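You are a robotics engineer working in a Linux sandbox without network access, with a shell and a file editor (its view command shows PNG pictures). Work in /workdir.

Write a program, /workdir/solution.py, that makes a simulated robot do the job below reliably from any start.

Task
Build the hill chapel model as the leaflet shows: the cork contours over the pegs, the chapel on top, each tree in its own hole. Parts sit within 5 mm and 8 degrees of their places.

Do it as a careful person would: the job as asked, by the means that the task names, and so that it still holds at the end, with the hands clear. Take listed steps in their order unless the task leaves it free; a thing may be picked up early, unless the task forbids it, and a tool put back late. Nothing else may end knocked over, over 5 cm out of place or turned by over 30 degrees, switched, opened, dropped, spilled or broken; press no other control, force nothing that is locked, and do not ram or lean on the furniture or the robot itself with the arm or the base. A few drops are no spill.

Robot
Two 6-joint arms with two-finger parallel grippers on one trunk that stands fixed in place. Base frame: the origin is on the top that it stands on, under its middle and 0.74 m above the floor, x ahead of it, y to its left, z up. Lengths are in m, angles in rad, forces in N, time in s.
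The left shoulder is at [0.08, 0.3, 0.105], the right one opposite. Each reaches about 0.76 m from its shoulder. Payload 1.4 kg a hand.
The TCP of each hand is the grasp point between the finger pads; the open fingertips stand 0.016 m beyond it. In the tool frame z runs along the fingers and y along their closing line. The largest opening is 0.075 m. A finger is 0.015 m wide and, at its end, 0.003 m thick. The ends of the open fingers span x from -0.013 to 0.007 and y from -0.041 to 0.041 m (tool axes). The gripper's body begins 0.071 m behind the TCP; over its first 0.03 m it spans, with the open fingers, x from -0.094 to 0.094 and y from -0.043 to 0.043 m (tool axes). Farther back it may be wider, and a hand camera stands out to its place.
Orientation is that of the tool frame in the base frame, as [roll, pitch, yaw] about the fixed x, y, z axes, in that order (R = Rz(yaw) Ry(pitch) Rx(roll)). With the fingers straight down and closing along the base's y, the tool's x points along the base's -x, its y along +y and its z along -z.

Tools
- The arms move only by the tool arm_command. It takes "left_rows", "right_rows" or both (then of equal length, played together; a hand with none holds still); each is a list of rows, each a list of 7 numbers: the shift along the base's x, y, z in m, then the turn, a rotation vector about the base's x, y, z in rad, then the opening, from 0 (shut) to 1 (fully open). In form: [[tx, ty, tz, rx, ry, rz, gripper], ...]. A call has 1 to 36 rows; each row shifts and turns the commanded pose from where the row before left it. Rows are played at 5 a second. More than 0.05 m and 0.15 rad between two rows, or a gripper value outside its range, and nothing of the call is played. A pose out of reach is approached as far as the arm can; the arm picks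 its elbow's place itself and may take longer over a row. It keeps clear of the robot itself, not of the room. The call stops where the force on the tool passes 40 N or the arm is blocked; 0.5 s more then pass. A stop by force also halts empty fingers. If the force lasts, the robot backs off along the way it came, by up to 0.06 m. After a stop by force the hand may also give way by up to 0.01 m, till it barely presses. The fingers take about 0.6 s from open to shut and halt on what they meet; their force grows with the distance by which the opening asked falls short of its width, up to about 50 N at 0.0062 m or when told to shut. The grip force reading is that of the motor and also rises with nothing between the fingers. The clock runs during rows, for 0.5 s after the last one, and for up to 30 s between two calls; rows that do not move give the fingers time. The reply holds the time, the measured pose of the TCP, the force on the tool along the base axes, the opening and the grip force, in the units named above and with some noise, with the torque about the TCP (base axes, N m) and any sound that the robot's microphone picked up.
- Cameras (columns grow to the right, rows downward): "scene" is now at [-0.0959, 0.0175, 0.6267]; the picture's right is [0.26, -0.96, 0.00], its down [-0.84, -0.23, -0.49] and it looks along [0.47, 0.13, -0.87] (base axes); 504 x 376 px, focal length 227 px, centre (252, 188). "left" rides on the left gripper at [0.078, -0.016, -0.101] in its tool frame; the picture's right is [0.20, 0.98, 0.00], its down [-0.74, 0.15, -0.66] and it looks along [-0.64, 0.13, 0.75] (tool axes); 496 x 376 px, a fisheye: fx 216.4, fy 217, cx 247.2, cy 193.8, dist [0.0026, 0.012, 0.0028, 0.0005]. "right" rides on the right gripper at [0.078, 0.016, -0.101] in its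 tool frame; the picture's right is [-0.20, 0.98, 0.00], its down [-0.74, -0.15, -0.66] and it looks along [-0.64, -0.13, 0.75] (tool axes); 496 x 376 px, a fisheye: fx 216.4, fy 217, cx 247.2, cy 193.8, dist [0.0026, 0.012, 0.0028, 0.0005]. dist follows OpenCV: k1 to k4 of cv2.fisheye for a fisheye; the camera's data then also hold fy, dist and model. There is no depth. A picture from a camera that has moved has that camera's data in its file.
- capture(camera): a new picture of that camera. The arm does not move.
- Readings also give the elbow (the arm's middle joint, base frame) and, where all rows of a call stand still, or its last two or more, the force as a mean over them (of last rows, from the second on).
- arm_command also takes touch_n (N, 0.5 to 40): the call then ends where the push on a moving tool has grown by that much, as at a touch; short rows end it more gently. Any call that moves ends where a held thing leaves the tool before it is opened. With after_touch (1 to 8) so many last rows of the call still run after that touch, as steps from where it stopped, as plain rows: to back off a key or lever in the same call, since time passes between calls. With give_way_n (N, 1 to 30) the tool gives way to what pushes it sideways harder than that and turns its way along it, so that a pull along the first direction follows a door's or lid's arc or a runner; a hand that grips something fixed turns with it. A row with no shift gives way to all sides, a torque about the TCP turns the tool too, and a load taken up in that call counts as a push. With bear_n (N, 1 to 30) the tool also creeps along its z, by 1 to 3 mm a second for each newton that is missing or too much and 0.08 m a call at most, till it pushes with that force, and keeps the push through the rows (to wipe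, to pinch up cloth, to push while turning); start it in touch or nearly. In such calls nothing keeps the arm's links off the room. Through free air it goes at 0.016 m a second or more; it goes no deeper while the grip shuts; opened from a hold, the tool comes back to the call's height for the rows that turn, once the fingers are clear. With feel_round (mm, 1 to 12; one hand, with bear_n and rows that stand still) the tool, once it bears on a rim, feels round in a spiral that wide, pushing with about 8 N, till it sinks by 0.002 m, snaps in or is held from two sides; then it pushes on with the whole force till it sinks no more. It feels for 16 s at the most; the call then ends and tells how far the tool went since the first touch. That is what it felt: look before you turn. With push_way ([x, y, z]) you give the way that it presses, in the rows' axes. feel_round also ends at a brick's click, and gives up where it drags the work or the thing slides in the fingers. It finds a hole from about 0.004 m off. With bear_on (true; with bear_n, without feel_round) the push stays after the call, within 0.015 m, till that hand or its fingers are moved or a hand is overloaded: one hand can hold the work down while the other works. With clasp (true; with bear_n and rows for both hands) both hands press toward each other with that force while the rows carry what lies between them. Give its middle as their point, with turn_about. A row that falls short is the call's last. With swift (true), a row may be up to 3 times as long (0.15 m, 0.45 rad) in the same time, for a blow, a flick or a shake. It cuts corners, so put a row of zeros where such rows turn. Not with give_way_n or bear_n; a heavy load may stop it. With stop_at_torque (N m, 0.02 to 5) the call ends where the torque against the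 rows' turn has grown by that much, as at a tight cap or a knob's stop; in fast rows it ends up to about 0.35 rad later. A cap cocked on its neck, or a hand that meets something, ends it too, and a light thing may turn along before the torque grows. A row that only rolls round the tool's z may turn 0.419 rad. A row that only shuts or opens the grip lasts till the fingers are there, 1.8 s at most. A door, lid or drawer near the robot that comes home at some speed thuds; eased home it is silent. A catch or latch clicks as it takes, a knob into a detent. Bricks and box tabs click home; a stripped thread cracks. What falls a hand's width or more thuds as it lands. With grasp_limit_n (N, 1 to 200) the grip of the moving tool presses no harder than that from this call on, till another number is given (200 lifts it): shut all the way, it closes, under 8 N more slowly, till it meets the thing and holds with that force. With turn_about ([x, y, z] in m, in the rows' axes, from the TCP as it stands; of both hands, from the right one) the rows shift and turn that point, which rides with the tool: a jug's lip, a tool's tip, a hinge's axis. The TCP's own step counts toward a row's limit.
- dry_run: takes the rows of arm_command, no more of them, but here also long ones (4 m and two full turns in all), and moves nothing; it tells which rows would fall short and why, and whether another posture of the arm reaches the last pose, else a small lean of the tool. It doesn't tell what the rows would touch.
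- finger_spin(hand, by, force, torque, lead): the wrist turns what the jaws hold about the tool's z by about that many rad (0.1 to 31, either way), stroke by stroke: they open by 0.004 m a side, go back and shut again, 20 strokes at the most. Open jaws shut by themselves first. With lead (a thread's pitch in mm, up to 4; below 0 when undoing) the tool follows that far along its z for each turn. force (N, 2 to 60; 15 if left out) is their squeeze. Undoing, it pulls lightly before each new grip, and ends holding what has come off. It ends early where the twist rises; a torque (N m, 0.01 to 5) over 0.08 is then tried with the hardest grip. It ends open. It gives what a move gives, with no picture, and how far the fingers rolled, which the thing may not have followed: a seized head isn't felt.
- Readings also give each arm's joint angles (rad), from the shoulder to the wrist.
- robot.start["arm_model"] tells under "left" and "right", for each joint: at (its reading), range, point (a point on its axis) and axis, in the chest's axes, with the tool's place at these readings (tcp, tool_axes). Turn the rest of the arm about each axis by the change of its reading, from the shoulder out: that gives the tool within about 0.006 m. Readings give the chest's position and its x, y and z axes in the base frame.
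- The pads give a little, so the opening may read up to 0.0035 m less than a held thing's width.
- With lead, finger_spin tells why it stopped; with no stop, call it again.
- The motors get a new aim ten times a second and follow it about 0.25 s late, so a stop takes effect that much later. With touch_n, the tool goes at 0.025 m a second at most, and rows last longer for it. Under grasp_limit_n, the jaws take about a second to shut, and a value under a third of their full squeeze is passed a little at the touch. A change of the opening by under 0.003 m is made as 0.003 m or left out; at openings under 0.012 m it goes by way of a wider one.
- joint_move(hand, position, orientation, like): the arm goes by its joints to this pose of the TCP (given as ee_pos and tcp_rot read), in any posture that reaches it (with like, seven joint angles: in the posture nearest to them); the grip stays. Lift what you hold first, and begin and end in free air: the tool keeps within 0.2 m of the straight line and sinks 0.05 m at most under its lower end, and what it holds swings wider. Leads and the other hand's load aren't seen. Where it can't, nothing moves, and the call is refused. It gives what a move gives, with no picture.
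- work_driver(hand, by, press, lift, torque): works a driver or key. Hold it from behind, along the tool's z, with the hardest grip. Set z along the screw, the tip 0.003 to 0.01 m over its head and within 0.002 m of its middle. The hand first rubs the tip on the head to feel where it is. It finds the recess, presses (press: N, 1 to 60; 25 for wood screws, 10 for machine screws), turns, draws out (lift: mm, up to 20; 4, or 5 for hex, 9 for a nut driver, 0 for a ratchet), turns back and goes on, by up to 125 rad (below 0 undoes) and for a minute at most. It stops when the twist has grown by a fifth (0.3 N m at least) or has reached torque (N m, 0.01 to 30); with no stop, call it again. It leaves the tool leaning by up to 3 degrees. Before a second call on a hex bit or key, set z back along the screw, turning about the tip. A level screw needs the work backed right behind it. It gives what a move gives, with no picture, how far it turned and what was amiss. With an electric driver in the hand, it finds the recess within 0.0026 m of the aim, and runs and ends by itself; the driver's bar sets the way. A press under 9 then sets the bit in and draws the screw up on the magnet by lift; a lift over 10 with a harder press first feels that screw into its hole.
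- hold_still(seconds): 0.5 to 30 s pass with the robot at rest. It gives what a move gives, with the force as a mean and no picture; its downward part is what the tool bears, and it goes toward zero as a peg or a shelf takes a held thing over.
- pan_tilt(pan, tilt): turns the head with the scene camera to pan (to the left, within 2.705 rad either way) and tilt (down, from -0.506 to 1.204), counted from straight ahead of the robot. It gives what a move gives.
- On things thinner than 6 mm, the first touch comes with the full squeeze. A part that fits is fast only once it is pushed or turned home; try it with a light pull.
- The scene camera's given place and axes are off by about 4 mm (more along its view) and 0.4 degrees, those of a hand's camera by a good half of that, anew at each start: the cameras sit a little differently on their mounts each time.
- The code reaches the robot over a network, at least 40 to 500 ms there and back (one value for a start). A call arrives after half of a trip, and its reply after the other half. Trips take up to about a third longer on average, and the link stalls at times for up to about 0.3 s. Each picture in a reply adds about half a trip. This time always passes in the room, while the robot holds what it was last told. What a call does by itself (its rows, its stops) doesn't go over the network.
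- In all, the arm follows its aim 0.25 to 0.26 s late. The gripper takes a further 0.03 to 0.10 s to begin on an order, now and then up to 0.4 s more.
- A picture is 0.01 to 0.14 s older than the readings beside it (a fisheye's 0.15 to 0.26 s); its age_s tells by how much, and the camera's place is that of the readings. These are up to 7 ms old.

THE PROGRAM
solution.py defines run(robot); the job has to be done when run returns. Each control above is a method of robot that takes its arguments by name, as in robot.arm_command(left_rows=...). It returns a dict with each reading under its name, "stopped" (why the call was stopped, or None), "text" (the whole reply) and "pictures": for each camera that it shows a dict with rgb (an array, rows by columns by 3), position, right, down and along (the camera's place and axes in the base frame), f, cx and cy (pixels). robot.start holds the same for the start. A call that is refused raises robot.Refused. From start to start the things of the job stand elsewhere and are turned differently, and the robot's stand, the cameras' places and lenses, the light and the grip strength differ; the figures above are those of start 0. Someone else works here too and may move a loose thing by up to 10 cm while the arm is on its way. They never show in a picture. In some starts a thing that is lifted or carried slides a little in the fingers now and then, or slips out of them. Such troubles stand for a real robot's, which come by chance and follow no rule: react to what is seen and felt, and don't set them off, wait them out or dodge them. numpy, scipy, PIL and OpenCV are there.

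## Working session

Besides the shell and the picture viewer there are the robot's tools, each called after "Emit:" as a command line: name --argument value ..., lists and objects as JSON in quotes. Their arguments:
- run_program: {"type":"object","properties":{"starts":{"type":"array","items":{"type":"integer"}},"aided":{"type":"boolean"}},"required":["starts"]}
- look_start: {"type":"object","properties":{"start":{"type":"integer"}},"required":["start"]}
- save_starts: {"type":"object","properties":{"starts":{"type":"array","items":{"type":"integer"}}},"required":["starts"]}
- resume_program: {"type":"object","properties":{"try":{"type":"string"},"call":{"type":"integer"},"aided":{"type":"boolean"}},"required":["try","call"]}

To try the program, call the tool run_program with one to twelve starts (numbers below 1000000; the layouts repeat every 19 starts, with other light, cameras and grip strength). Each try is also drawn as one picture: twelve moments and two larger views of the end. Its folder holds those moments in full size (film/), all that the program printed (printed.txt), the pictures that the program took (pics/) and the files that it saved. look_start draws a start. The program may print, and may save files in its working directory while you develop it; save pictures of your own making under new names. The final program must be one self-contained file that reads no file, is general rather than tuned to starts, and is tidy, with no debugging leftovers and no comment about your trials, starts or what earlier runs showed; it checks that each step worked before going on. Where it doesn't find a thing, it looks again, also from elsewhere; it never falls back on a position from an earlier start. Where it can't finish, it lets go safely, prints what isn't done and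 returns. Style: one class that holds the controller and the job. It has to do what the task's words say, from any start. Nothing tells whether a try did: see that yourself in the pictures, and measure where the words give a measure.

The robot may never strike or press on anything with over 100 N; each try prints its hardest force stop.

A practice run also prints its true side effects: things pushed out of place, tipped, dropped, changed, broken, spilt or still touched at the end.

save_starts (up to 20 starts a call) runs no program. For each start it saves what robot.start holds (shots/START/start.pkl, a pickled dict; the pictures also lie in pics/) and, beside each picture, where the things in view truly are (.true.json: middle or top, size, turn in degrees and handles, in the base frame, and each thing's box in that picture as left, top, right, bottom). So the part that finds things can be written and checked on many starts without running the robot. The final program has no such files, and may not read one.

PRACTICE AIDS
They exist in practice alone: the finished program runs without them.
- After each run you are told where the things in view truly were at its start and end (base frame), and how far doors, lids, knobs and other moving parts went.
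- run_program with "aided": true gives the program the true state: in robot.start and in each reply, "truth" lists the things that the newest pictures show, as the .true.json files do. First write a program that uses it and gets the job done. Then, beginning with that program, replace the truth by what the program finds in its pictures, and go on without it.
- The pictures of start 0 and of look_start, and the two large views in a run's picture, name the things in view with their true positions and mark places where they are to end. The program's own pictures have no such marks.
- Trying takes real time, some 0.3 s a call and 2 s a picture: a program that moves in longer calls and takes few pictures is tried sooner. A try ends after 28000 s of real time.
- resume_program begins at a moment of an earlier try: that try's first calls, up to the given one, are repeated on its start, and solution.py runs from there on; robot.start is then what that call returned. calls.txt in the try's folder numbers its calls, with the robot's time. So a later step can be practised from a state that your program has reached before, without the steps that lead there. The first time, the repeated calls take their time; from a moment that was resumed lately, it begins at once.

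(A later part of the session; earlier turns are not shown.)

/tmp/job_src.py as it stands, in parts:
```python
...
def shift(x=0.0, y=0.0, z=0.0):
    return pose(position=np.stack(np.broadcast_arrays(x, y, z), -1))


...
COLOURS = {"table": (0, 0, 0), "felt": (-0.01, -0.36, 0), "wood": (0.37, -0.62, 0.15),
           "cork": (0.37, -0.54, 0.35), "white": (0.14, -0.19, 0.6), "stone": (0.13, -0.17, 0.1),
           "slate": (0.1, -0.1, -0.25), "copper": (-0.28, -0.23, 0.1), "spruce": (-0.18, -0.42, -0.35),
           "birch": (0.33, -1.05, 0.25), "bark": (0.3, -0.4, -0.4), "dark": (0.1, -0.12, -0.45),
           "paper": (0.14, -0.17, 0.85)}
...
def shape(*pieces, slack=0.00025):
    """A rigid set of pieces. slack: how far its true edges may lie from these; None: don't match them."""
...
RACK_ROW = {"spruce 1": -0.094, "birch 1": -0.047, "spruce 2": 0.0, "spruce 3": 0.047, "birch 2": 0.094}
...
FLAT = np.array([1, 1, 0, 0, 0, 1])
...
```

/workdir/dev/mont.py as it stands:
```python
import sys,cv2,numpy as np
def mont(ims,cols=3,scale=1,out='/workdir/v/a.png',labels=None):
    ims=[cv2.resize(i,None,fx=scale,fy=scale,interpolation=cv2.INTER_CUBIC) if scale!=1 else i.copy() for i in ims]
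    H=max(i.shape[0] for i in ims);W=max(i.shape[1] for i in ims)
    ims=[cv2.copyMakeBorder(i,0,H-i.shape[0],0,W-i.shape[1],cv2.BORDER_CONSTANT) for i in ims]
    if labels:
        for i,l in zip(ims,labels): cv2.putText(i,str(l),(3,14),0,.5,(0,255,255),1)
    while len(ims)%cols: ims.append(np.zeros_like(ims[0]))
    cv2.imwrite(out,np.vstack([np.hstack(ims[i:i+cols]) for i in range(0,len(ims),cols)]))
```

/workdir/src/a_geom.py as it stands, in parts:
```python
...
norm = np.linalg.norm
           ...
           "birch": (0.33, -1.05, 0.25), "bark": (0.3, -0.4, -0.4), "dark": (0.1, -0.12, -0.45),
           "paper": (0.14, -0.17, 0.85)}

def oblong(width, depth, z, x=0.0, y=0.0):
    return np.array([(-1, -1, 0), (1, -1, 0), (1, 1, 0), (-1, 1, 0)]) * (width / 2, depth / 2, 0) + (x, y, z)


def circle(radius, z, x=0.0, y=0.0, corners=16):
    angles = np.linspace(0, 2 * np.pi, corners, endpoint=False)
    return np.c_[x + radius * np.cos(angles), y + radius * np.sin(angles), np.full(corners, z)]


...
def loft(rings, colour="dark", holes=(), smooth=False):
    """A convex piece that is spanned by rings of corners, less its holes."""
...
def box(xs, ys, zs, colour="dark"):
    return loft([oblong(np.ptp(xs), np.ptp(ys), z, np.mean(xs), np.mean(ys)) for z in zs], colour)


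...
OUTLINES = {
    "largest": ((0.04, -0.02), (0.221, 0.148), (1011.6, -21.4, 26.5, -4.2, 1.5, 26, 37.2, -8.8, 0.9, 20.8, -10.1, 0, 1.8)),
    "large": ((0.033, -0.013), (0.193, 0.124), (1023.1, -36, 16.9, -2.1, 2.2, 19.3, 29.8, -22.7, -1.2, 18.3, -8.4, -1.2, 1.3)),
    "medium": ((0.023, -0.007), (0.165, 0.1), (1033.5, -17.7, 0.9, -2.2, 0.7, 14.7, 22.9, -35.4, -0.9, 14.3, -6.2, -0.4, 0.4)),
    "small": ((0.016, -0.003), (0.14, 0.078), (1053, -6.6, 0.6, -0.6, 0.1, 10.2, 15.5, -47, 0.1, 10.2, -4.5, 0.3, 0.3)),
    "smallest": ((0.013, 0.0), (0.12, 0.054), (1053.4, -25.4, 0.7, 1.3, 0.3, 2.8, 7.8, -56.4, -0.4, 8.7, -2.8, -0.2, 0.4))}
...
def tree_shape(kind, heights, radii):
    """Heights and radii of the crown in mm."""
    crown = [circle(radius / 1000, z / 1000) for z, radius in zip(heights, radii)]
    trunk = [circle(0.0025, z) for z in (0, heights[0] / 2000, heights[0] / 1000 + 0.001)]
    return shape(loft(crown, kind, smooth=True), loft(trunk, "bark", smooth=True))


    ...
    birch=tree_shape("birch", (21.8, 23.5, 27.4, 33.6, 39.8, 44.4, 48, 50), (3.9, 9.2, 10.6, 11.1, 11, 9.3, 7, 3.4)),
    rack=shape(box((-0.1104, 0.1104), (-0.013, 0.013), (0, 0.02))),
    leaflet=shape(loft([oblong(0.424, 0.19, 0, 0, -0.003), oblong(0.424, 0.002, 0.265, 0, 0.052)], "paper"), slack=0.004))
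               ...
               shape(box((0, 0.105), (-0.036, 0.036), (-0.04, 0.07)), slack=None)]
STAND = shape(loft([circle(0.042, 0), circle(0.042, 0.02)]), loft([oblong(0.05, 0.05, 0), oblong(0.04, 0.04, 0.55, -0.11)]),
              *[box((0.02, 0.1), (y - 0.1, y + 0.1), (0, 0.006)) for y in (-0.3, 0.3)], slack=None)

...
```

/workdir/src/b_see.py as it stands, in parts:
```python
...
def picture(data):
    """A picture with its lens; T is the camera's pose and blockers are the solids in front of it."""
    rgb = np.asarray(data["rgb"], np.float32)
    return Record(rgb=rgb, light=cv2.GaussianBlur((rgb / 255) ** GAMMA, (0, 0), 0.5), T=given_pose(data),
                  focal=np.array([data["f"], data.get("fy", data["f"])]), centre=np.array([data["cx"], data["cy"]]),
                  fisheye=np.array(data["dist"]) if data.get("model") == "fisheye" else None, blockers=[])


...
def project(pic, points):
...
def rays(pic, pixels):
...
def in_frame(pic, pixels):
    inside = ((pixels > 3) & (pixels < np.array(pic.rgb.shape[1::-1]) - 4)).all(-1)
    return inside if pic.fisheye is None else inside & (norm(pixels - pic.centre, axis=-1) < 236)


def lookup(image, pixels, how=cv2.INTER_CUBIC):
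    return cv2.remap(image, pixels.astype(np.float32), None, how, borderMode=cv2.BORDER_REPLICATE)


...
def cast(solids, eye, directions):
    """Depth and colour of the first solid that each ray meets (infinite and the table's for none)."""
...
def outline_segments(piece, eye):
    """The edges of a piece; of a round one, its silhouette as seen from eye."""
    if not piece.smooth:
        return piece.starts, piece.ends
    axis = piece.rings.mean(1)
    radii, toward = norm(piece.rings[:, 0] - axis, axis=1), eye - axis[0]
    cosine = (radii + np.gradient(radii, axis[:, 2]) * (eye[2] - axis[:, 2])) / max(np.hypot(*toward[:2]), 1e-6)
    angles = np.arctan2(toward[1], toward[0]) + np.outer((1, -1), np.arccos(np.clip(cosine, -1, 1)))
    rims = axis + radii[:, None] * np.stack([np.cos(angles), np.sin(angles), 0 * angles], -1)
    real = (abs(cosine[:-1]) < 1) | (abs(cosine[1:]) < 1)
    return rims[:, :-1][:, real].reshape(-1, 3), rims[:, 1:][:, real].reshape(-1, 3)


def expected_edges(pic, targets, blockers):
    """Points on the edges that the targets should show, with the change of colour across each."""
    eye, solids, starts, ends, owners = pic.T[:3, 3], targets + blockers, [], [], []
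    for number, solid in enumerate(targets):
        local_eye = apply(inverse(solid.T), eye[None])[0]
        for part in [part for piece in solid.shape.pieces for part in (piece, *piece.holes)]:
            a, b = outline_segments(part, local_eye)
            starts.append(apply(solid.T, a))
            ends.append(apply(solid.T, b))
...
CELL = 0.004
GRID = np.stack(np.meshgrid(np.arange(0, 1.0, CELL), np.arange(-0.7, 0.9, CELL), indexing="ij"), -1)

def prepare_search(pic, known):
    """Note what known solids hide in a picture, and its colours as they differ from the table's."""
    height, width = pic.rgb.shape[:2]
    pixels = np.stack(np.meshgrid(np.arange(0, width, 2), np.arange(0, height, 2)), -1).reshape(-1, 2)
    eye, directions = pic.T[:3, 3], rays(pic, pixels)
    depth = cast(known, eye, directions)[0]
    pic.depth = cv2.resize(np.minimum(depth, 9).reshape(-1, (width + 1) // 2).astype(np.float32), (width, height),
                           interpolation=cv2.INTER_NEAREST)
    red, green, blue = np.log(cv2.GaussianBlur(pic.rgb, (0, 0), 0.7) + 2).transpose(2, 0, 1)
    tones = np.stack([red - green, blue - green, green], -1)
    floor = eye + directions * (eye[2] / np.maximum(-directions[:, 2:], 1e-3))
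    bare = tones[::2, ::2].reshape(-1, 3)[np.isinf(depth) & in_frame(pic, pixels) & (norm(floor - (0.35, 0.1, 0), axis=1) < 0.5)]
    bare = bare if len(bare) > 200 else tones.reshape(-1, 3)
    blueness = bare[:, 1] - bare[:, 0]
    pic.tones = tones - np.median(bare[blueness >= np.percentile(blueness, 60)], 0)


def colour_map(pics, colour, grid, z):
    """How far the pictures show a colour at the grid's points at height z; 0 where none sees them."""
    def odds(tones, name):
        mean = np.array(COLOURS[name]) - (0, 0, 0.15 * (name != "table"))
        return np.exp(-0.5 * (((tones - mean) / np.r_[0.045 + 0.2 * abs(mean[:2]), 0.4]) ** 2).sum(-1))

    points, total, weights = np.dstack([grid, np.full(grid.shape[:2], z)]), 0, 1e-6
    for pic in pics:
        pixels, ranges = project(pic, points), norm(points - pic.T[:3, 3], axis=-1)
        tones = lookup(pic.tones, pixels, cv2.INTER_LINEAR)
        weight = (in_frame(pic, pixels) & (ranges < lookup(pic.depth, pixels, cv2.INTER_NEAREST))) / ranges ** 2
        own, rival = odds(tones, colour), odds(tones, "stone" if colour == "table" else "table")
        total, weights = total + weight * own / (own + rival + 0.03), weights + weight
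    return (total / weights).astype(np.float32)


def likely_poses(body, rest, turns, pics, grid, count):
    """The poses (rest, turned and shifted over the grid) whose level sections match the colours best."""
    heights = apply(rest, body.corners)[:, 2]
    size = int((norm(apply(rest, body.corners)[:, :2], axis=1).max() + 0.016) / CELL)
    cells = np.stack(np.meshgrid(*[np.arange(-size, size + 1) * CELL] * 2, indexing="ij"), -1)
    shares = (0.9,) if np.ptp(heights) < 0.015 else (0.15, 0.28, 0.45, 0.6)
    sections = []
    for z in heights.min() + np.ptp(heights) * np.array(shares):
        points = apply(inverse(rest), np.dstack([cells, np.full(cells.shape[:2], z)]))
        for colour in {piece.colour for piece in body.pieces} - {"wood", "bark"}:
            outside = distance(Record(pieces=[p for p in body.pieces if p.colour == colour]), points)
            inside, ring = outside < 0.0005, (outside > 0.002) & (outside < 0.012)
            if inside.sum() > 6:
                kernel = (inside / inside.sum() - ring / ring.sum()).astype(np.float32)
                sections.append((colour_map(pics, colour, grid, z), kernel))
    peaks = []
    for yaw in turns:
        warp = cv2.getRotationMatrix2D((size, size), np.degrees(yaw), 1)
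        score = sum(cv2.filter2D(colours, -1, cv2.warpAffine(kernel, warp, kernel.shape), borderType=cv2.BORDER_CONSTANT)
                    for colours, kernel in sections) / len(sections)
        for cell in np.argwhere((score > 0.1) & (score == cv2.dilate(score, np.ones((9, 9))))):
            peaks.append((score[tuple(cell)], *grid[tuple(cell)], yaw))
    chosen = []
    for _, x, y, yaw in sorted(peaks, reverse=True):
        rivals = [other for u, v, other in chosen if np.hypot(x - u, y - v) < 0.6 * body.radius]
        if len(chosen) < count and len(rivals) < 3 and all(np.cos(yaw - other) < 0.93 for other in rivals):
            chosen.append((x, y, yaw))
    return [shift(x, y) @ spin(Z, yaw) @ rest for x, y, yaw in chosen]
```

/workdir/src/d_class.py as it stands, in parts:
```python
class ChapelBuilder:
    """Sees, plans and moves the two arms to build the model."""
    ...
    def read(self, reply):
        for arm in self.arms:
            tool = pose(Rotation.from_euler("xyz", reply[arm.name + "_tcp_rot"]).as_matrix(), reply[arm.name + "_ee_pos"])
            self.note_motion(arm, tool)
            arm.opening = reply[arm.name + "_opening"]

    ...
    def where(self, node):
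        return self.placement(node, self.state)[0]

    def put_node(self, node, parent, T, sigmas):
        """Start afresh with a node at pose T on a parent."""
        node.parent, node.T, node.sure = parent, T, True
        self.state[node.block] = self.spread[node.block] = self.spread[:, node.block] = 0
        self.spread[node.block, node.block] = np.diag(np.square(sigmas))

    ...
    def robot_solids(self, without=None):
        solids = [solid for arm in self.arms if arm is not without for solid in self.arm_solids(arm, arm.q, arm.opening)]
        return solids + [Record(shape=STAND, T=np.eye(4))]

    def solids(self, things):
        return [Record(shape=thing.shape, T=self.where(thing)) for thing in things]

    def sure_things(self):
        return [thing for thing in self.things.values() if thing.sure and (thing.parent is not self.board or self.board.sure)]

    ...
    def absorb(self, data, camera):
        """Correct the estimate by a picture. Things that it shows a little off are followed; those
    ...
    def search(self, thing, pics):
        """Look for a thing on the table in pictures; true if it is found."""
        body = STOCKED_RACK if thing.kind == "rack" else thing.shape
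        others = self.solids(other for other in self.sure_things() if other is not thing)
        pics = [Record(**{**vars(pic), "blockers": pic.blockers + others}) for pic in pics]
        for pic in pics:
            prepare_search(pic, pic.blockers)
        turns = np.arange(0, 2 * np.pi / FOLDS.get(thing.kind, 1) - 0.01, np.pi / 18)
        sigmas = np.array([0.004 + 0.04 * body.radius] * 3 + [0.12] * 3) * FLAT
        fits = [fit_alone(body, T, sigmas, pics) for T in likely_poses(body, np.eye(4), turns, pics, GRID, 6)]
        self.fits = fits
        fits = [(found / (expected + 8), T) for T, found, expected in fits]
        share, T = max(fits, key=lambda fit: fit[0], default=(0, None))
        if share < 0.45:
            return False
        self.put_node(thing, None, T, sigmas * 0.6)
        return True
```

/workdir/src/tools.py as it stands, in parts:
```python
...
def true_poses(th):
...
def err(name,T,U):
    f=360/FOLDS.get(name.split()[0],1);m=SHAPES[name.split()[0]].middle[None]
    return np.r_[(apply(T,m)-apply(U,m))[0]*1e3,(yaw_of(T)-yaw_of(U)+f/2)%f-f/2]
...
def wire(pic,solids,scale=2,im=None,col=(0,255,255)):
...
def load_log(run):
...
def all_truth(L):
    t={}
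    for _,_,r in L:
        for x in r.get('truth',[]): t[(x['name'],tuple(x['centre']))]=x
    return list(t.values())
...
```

View /workdir/v/c04.png

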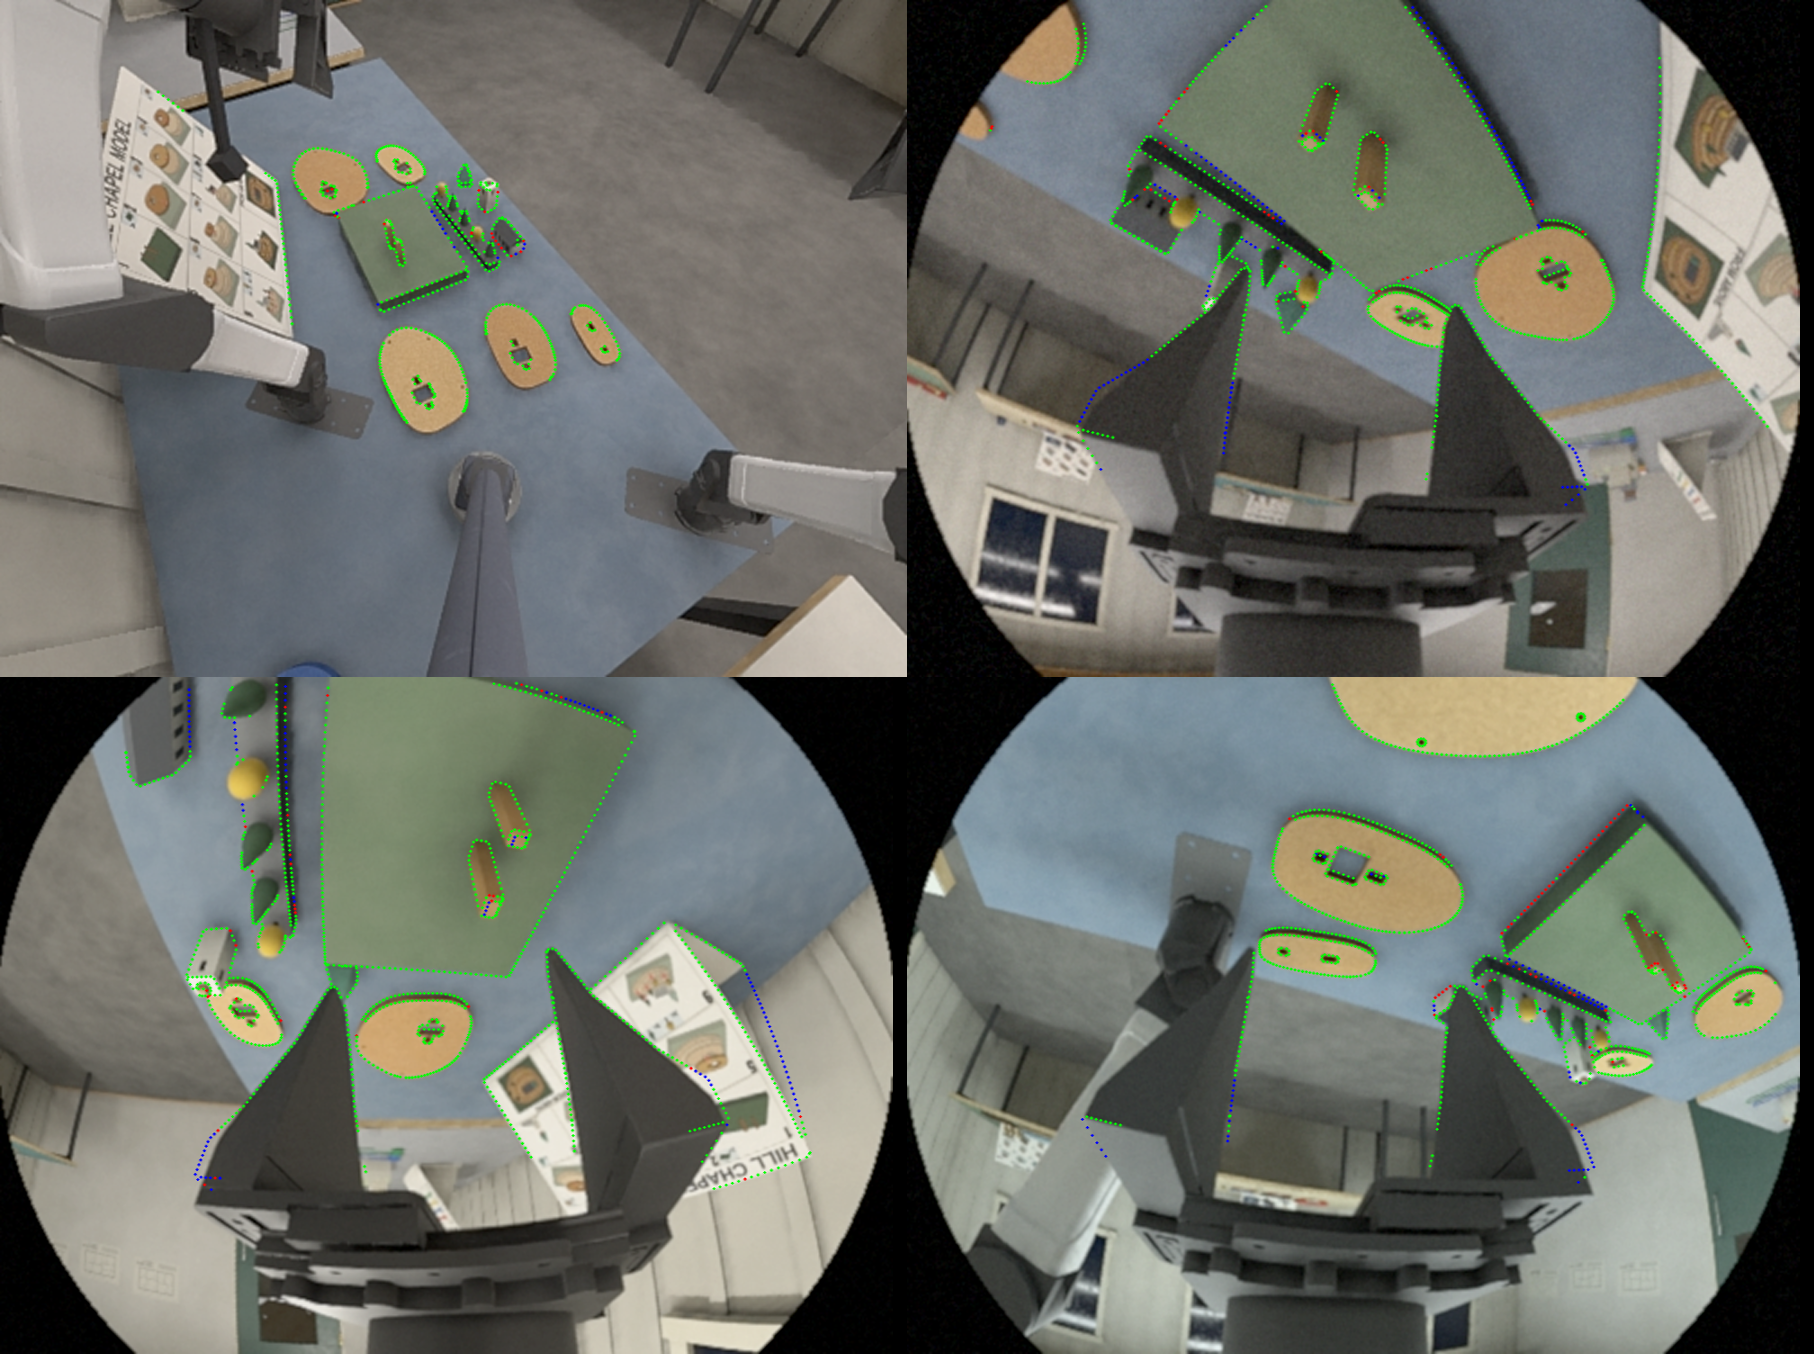

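```bash
cd /workdir/src; python3 - <<'E'
import re
s=open('b_see.py').read()
a=s.index("    axis = piece.rings.mean(1)");b=s.index("def expected_edges")
s=s[:a]+'''    corners, ahead = piece.rings.reshape(-1, 3), piece.middle - eye
    flat = (corners - eye) / ((corners - eye) @ ahead)[:, None] @ np.linalg.svd(ahead[None])[2][1:].T
    rim = corners[cv2.convexHull(flat.astype(np.float32), returnPoints=False).ravel()]
    return rim, np.roll(rim, -1, 0)


'''+s[b:]
s=s.replace('''def likely_poses(body, rest, turns, pics, grid, count):
    """The poses (rest, turned and shifted over the grid) whose level sections match the colours best."""
''','''def table_outline(pics):
    """The cells of the grid that lie on the table."""
    bare = cv2.erode(np.uint8(colour_map(pics, "table", GRID, 0) > 0.6), np.ones((5, 5)))
    _, patches, sizes, _ = cv2.connectedComponentsWithStats(bare)
    cells = np.argwhere(bare & (sizes[patches, cv2.CC_STAT_AREA] > 0.03 * bare.sum()))[:, ::-1]
    outline = cv2.fillConvexPoly(np.zeros_like(bare), cv2.convexHull(cells.astype(np.int32)), 1) if len(cells) else bare + 1
    return cv2.dilate(outline, np.ones((5, 5))) > 0


def likely_poses(body, rest, turns, pics, allowed, count):
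    """The poses (rest, turned and shifted to allowed cells) whose level sections match the colours best."""
    crop = tuple(slice(max(cells.min() - int(body.radius / CELL), 0), cells.max() + int(body.radius / CELL))
                 for cells in np.nonzero(allowed))
    grid, allowed = GRID[crop], allowed[crop]
''')
s=s.replace("np.argwhere((score > 0.1) &","np.argwhere(allowed & (score > 0.1) &")
open('b_see.py','w').write(s)
s=open('a_geom.py').read()
s=s.replace('"paper": (0.14, -0.17, 0.85)}','"grey": (0.1, -0.12, -0.2), "paper": (0.14, -0.17, 0.85)}').replace("(-0.013, 0.013), (0, 0.02))),","(-0.013, 0.013), (0, 0.02), \"grey\")),")
s=s.replace("circle(radius / 1000, z / 1000)","circle(radius / 990, z / 1000)")
s=s.replace("loft([oblong(0.05, 0.05, 0), oblong(0.04, 0.04, 0.55, -0.11)])","loft([oblong(0.046, 0.046, 0), oblong(0.04, 0.04, 0.5, -0.11)])").replace("circle(0.042, 0), circle(0.042, 0.02)","circle(0.05, 0), circle(0.05, 0.02)")
s=s.replace("box((0.02, 0.1), (y - 0.1, y + 0.1), (0, 0.006))","box((0.02, 0.1), (y - 0.105, y + 0.105), (0, 0.004))")
open('a_geom.py','w').write(s)
s=open('d_class.py').read()
s=s.replace("turns, pics, GRID, 6)","turns, pics, self.table, 6)")
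open('d_class.py','w').write(s)
E
cat > t2.py <<'E'
from tools import *
ims=[]
for run in sys.argv[1:]:
    L=load_log(run);b=ChapelBuilder(Record(start=L[0][2]));U=true_poses(all_truth(L));pics=[];print(run)
    def find(names,pics):
        for n in names:
            t=b.things[n];t0=time.time();ok=b.search(t,pics)
            print('  ',n,ok,err(n,b.where(t),U[n]).round(0) if ok and n in U else '',[(int(f),int(e),int(norm(err(n,T,U[n]))) if n in U else -1) for T,f,e in b.fits],round(time.time()-t0,1))
    for name,kw,r in L[1:]:
        if name=='capture':
            c=kw['camera'];cam=b.scene if c=='scene' else [a for a in b.arms if a.name==c][0].camera
            if c=='scene':
                pic=picture(r['pictures'][c]);pic.blockers=b.robot_solids();prepare_search(pic,pic.blockers);b.table=table_outline([pic])
                find(['baseboard','leaflet',*OUTLINES,'rack'],[pic])
                ims.append(wire(pic,b.solids(b.sure_things()),1,wire(pic,b.robot_solids(),1,col=(255,0,255))))
                m=np.dstack([b.table*1.,colour_map([pic],'paper',GRID,.04),colour_map([pic],'table',GRID,0)]);ims.append((m[::-1,::-1]*255).astype(np.uint8))
            pics.append(b.absorb(r['pictures'][c],cam))
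        else: b.read(r)
    find(['tower','spire','nave'],pics[:3])
mont(ims,4,1,'/workdir/v/c05.png')
E
python3 t2.py 007_start0 007_start1 007_start14 008_start2
```

```text
007_start0
   baseboard True [ 7.  5.  0. -0.] [(48, 145, 100), (40, 156, 103), (96, 113, 8), (61, 111, 180), (51, 159, 94), (22, 125, 104)] 0.4
   leaflet False  [(36, 78, 166), (34, 103, 68), (0, 75, 657), (26, 73, 275), (20, 87, 130), (0, 65, 690)] 0.8
   largest True [8. 4. 0. 0.] [(37, 116, 499), (57, 60, 8), (27, 128, 559), (25, 54, 179), (42, 106, 512), (59, 62, 8)] 0.3
   large True [8. 4. 0. 0.] [(105, 105, 8), (24, 66, 189), (63, 100, 179), (36, 65, 163), (22, 75, 233), (105, 105, 8)] 0.4
   medium True [8. 4. 0. 0.] [(57, 57, 8), (23, 50, 519), (42, 62, 179), (20, 55, 549), (57, 57, 8), (18, 61, 536)] 0.3
   small True [ 7.  5.  0. -1.] [(44, 46, 9), (36, 52, 179), (16, 45, 586), (7, 43, 575), (13, 45, 597), (46, 48, 8)] 0.3
   smallest True [7. 4. 0. 0.] [(37, 37, 8), (30, 41, 179), (37, 37, 8), (5, 68, 759), (13, 70, 786), (6, 62, 698)] 0.3
   rack True [7. 5. 0. 0.] [(85, 89, 8), (54, 76, 187), (51, 101, 198), (26, 57, 149), (33, 101, 132), (27, 112, 165)] 1.2
   tower False  [(10, 30, 467), (4, 22, 468), (4, 23, 472), (14, 108, 481), (19, 110, 481), (10, 97, 478)] 0.6
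   spire True [7. 5. 0. 2.] [(89, 94, 8), (91, 95, 8), (84, 94, 8), (19, 33, 226), (18, 41, 223), (12, 36, 232)] 0.6
   nave True [-423. -275.    0.  -44.] [(10, 19, 458), (19, 35, 496), (0, 15, 523), (3, 7, 520), (7, 17, 459), (10, 11, 506)] 0.9
007_start1
   baseboard True [ 1. -5.  0.  0.] [(121, 162, 5), (84, 160, 179), (66, 159, 101), (35, 158, 102), (69, 159, 101), (6, 141, 84)] 0.4
   leaflet True [253. -25.   0.  43.] [(101, 178, 257), (17, 117, 191), (53, 155, 278), (60, 220, 98), (39, 163, 126), (21, 137, 622)] 0.8
   largest True [ 2. -6.  0.  0.] [(47, 112, 541), (67, 67, 6), (36, 129, 581), (29, 59, 179), (29, 111, 588), (67, 67, 6)] 0.3
   large True [ 1. -5.  0. -0.] [(104, 104, 4), (25, 77, 190), (48, 106, 179), (27, 76, 170), (104, 104, 5), (27, 76, 230)] 0.3
   medium True [-0. -6.  0.  0.] [(62, 62, 6), (45, 67, 179), (41, 72, 564), (24, 67, 567), (62, 62, 6), (21, 44, 564)] 0.3
   small True [ 2. -7.  0. -0.] [(60, 60, 7), (43, 59, 180), (11, 49, 555), (8, 43, 514), (28, 70, 32), (27, 52, 166)] 0.3
   smallest True [-0. -7.  0. -0.] [(41, 41, 6), (30, 41, 179), (9, 68, 715), (10, 66, 702), (24, 68, 39), (8, 49, 689)] 0.3
   rack True [ 1. -6.  0. -0.] [(85, 94, 6), (54, 82, 186), (63, 122, 202), (42, 78, 140), (43, 119, 140), (24, 131, 130)] 0.8
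   tower True [ 0. -5.  0.  0.] [(192, 212, 5), (195, 212, 5), (4, 40, 373), (0, 40, 407), (5, 41, 374), (1, 41, 404)] 0.5
   spire True [ 2. -6.  0.  2.] [(72, 82, 6), (73, 83, 6), (74, 83, 6), (17, 39, 258), (9, 38, 255), (19, 47, 258)] 0.5
   nave True [-296.  516.    0.   -7.] [(9, 24, 614), (6, 29, 615), (4, 21, 602), (4, 23, 307), (9, 10, 594), (8, 16, 306)] 0.6
007_start14
   baseboard True [11. -0.  0. -0.] [(62, 133, 97), (37, 137, 105), (101, 120, 10), (63, 124, 180), (39, 135, 107), (66, 148, 100)] 0.3
   leaflet True [  79.   14.    0. -147.] [(63, 144, 89), (30, 119, 193), (40, 169, 204), (5, 86, 438), (65, 165, 82), (88, 170, 167)] 0.7
   largest True [22.  1.  0.  1.] [(42, 103, 566), (26, 103, 622), (22, 84, 613), (57, 57, 21), (26, 49, 176), (29, 121, 581)] 0.2
   large True [7. 1. 0. 1.] [(84, 84, 6), (32, 77, 218), (25, 74, 231), (56, 79, 177), (85, 85, 6), (26, 62, 187)] 0.2
   medium True [ 7. -3.  0. -0.] [(55, 55, 7), (18, 39, 550), (20, 48, 572), (38, 53, 178), (56, 56, 7), (10, 31, 561)] 0.2
   small True [22. -3.  0.  2.] [(34, 34, 21), (25, 33, 178), (35, 35, 22), (10, 27, 539), (9, 59, 522), (20, 46, 538)] 0.2
   smallest True [ 8. -4.  0. -1.] [(19, 19, 8), (16, 21, 179), (11, 22, 172), (0, 0, 569), (0, 0, 565), (1, 1, 536)] 0.3
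   rack True [11. -2.  0.  1.] [(38, 39, 11), (20, 36, 189), (20, 51, 198), (20, 46, 131), (14, 34, 153), (33, 108, 222)] 0.7
   tower True [13. -1.  0. -0.] [(134, 143, 13), (95, 149, 28), (135, 145, 13), (7, 59, 429), (7, 66, 250), (7, 88, 249)] 0.5
   spire True [12. -1.  0.  2.] [(54, 57, 12), (50, 52, 12), (40, 62, 41), (21, 43, 125), (10, 48, 265), (13, 49, 263)] 0.5
   nave True [11. -2.  0. -0.] [(4, 21, 623), (111, 140, 11), (3, 6, 315), (111, 140, 11), (11, 24, 625), (3, 3, 604)] 0.6
008_start2
   baseboard True [-1. -5.  0.  1.] [(55, 130, 106), (31, 125, 100), (153, 155, 5), (118, 154, 179), (33, 160, 87), (11, 154, 130)] 0.4
   leaflet False  [(24, 58, 179), (26, 90, 96), (29, 66, 145), (34, 72, 214), (9, 121, 845), (0, 98, 872)] 0.8
   largest True [-4. -7.  0. -1.] [(61, 64, 7), (47, 128, 568), (25, 126, 621), (27, 61, 178), (25, 135, 585), (23, 100, 631)] 0.3
   large True [-0. -5.  0. -0.] [(124, 124, 4), (29, 76, 168), (69, 101, 179), (30, 70, 146), (26, 77, 221), (24, 83, 230)] 0.3
   medium True [-1. -4.  0.  0.] [(59, 59, 4), (46, 68, 179), (35, 76, 517), (21, 64, 511), (16, 53, 517), (59, 59, 4)] 0.3
   small True [-5. -5.  0.  0.] [(57, 59, 7), (43, 60, 179), (8, 41, 479), (21, 47, 452), (56, 58, 7), (19, 61, 500)] 0.3
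   smallest True [-2. -3.  0.  1.] [(34, 34, 4), (24, 34, 179), (35, 35, 3), (13, 58, 621), (12, 53, 639), (8, 64, 712)] 0.3
   rack True [-3. -4.  0.  0.] [(97, 99, 4), (67, 94, 184), (60, 116, 204), (42, 126, 145), (38, 87, 134), (32, 129, 185)] 1.2
   tower False  [(4, 31, 510), (8, 47, 475), (3, 27, 507), (7, 37, 474), (3, 33, 512), (13, 104, 466)] 0.6
   spire True [-1. -4.  0.  1.] [(72, 78, 4), (71, 79, 4), (71, 80, 5), (15, 35, 140), (11, 32, 142), (17, 34, 235)] 0.6
   nave True [-450.  168.    0.  -42.] [(13, 21, 492), (13, 27, 533), (4, 17, 498), (0, 1, 473), (11, 12, 481), (6, 20, 532)] 0.9
```

View /workdir/v/c05.png

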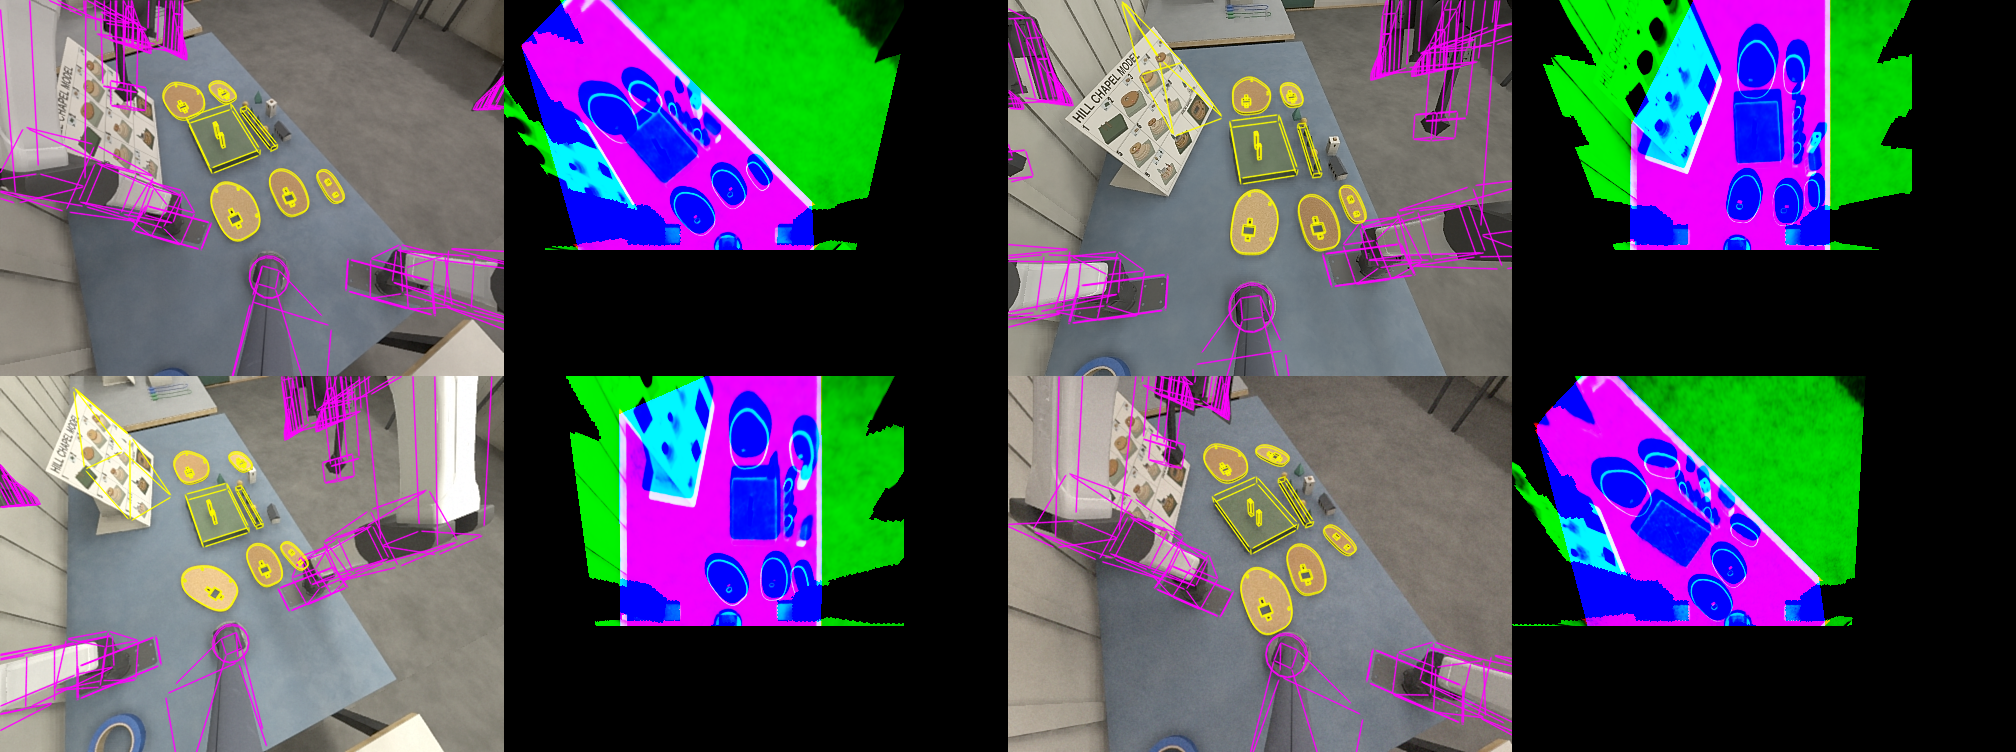

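```bash
cd /workdir/src; python3 - <<'E'
s=open('b_see.py').read()
a=s.index("def prepare_search");b=s.index("def table_outline")
s=s[:a]+'''def prepare_search(pic, known):
    """Note where a picture shows none of the known solids, and how its colours differ from the table's."""
    pixels = np.stack(np.meshgrid(*map(np.arange, pic.rgb.shape[1::-1])), -1)[::2, ::2]
    eye, directions = pic.T[:3, 3], rays(pic, pixels)
    free = np.isinf(cast(known, eye, directions.reshape(-1, 3))[0]).reshape(pixels.shape[:2]) & in_frame(pic, pixels)
    pic.free = cv2.erode(np.float32(free), np.ones((3, 3)))
    red, green, blue = np.log(cv2.GaussianBlur(pic.rgb, (0, 0), 0.7) + 2).transpose(2, 0, 1)
    tones = np.stack([red - green, blue - green, green], -1)
    floor = eye + directions * (eye[2] / np.maximum(-directions[..., 2:], 1e-3))
    near = free & (norm(floor - (0.35, 0.1, 0), axis=-1) < 0.5)
    bare = tones[::2, ::2][near if near.sum() > 200 else in_frame(pic, pixels)]
    blueness = bare[:, 1] - bare[:, 0]
    pic.tones = tones - np.median(bare[blueness >= np.percentile(blueness, 60)], 0)


def colour_maps(pics, colour, grid, z):
    """How far the pictures show a colour, and how far the table's, at the grid's points at height z."""
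    def odds(tones, name):
        mean = np.array(COLOURS[name]) - (0, 0, 0.15 * (name != "table"))
        return np.exp(-0.5 * (((tones - mean) / np.r_[0.045 + 0.2 * abs(mean[:2]), 0.4]) ** 2).sum(-1))

    points, total, weights = np.dstack([grid, np.full(grid.shape[:2], z)]), 0, 1e-6
    for pic in pics:
        pixels, ranges = project(pic, points), norm(points - pic.T[:3, 3], axis=-1)
        tones = lookup(pic.tones, pixels, cv2.INTER_LINEAR)
        weight = in_frame(pic, pixels) * lookup(pic.free, pixels / 2, cv2.INTER_NEAREST) / ranges ** 2
        both = np.array([odds(tones, colour), odds(tones, "table")])
        total, weights = total + weight * both / (both.sum(0) + 0.03), weights + weight
    return np.float32(total / weights)


'''+s[b:]
s=s.replace('colour_map(pics, "table", GRID, 0) > 0.6','colour_maps(pics, "stone", GRID, 0)[1] > 0.6')
s=s.replace("sections.append((colour_map(pics, colour, grid, z), kernel))","sections.append((np.subtract(*colour_maps(pics, colour, grid, z)), kernel))")
s=s.replace("    shares = (0.9,) if np.ptp(heights) < 0.015 else (0.15, 0.28, 0.45, 0.6)\n","    shares = (0.9,) if np.ptp(heights) < 0.015 else (0.02, 0.08) if np.ptp(heights) > 0.2 else (0.15, 0.28, 0.45, 0.6)\n")
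s=s.replace("(score > 0.1)","(score > 0.2)")
open('b_see.py','w').write(s)
s=open('d_class.py').read()
s=s.replace("turns, pics, self.table, 6)","turns, pics, allowed, 8)")
s=s.replace("        turns = np.arange(0,","        allowed = cv2.dilate(np.uint8(self.table), np.ones((41, 41))) > 0 if thing.kind == 'leaflet' else self.table\n        turns = np.arange(0,")
open('d_class.py','w').write(s)
s=open('t2.py').read()
s=s.replace("b.table=table_outline([pic])","b.table=table_outline([pic,p0])").replace("'rack'],[pic])","'rack'],[pic,p0])\n                for n,x in RACK_ROW.items(): b.put_node(b.things[n],None,b.where(b.things['rack'])@shift(x,0,.004),FLAT*.003)")
s=s.replace("pics=[];print(run)","pics=[];print(run);p0=picture(L[0][2]['pictures']['scene']);p0.blockers=b.robot_solids();prepare_search(p0,p0.blockers)")
s=s.replace("colour_map([pic],'paper',GRID,.04),colour_map([pic],'table',GRID,0)","*colour_maps([pic,p0],'paper',GRID,.01)")
s=s.replace("            print('  ',n","            if n in('leaflet','tower','nave') or not ok or norm(err(n,b.where(t),U[n]))>25: print('  ',n")
open('t2.py','w').write(s)
E
python3 t2.py 007_start0 007_start1 007_start14 008_start2
```

```text
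007_start0
   leaflet True [6. 7. 0. 0.] [(68, 91, 180), (130, 156, 9), (4, 186, 658), (4, 217, 674), (49, 127, 372), (19, 194, 300), (14, 360, 723), (49, 141, 289)] 0.6
   tower True [8. 5. 0. 2.] [(105, 114, 9), (101, 113, 9), (95, 108, 9), (27, 182, 122), (24, 187, 124), (13, 187, 124), (24, 185, 99), (19, 129, 107)] 0.7
   nave True [8. 4. 0. 0.] [(130, 163, 8), (129, 163, 8), (127, 174, 8), (34, 153, 197), (33, 76, 161), (42, 121, 60), (13, 71, 625), (17, 31, 450)] 1.0
007_start1
   leaflet True [ 4. -2.  0. -0.] [(157, 271, 179), (374, 406, 4), (6, 172, 718), (1, 159, 731), (201, 357, 256), (74, 310, 276), (20, 150, 673), (78, 184, 352)] 0.6
   tower True [ 0. -5.  0.  0.] [(195, 212, 5), (196, 212, 5), (194, 212, 5), (9, 33, 112), (7, 43, 112), (5, 36, 111), (14, 66, 64), (15, 75, 63)] 0.5
   nave True [-0. -5.  0.  1.] [(49, 64, 5), (48, 64, 5), (49, 64, 5), (39, 122, 70), (51, 116, 181), (30, 170, 97), (25, 115, 69), (29, 151, 102)] 0.8
007_start14
   leaflet True [18.  7.  0. -1.] [(110, 214, 180), (63, 115, 479), (222, 293, 19), (61, 131, 440), (50, 122, 615), (48, 101, 583), (59, 103, 389), (37, 115, 365)] 0.6
   tower True [13. -1.  0. -0.] [(135, 143, 13), (9, 82, 238), (24, 200, 184), (6, 71, 237), (19, 205, 184), (99, 151, 28), (135, 143, 13), (8, 80, 238)] 0.6
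   nave True [11. -2.  0. -0.] [(112, 140, 11), (112, 140, 11), (73, 159, 19), (7, 92, 55), (12, 123, 83), (20, 120, 229), (36, 89, 181), (4, 25, 445)] 0.7
008_start2
   leaflet False  [(36, 92, 175), (63, 189, 45), (4, 181, 685), (3, 209, 696), (15, 142, 328), (21, 179, 346), (15, 173, 896), (10, 229, 900)] 0.5
   tower True [-2. -4.  0. -1.] [(62, 121, 40), (80, 115, 17), (107, 119, 4), (12, 105, 466), (18, 107, 464), (16, 97, 471), (10, 64, 466), (6, 67, 464)] 0.6
   nave True [-3. -4.  0.  0.] [(137, 173, 4), (137, 173, 4), (58, 177, 25), (8, 142, 546), (18, 90, 513), (34, 121, 540), (42, 97, 158), (11, 88, 515)] 0.9
```

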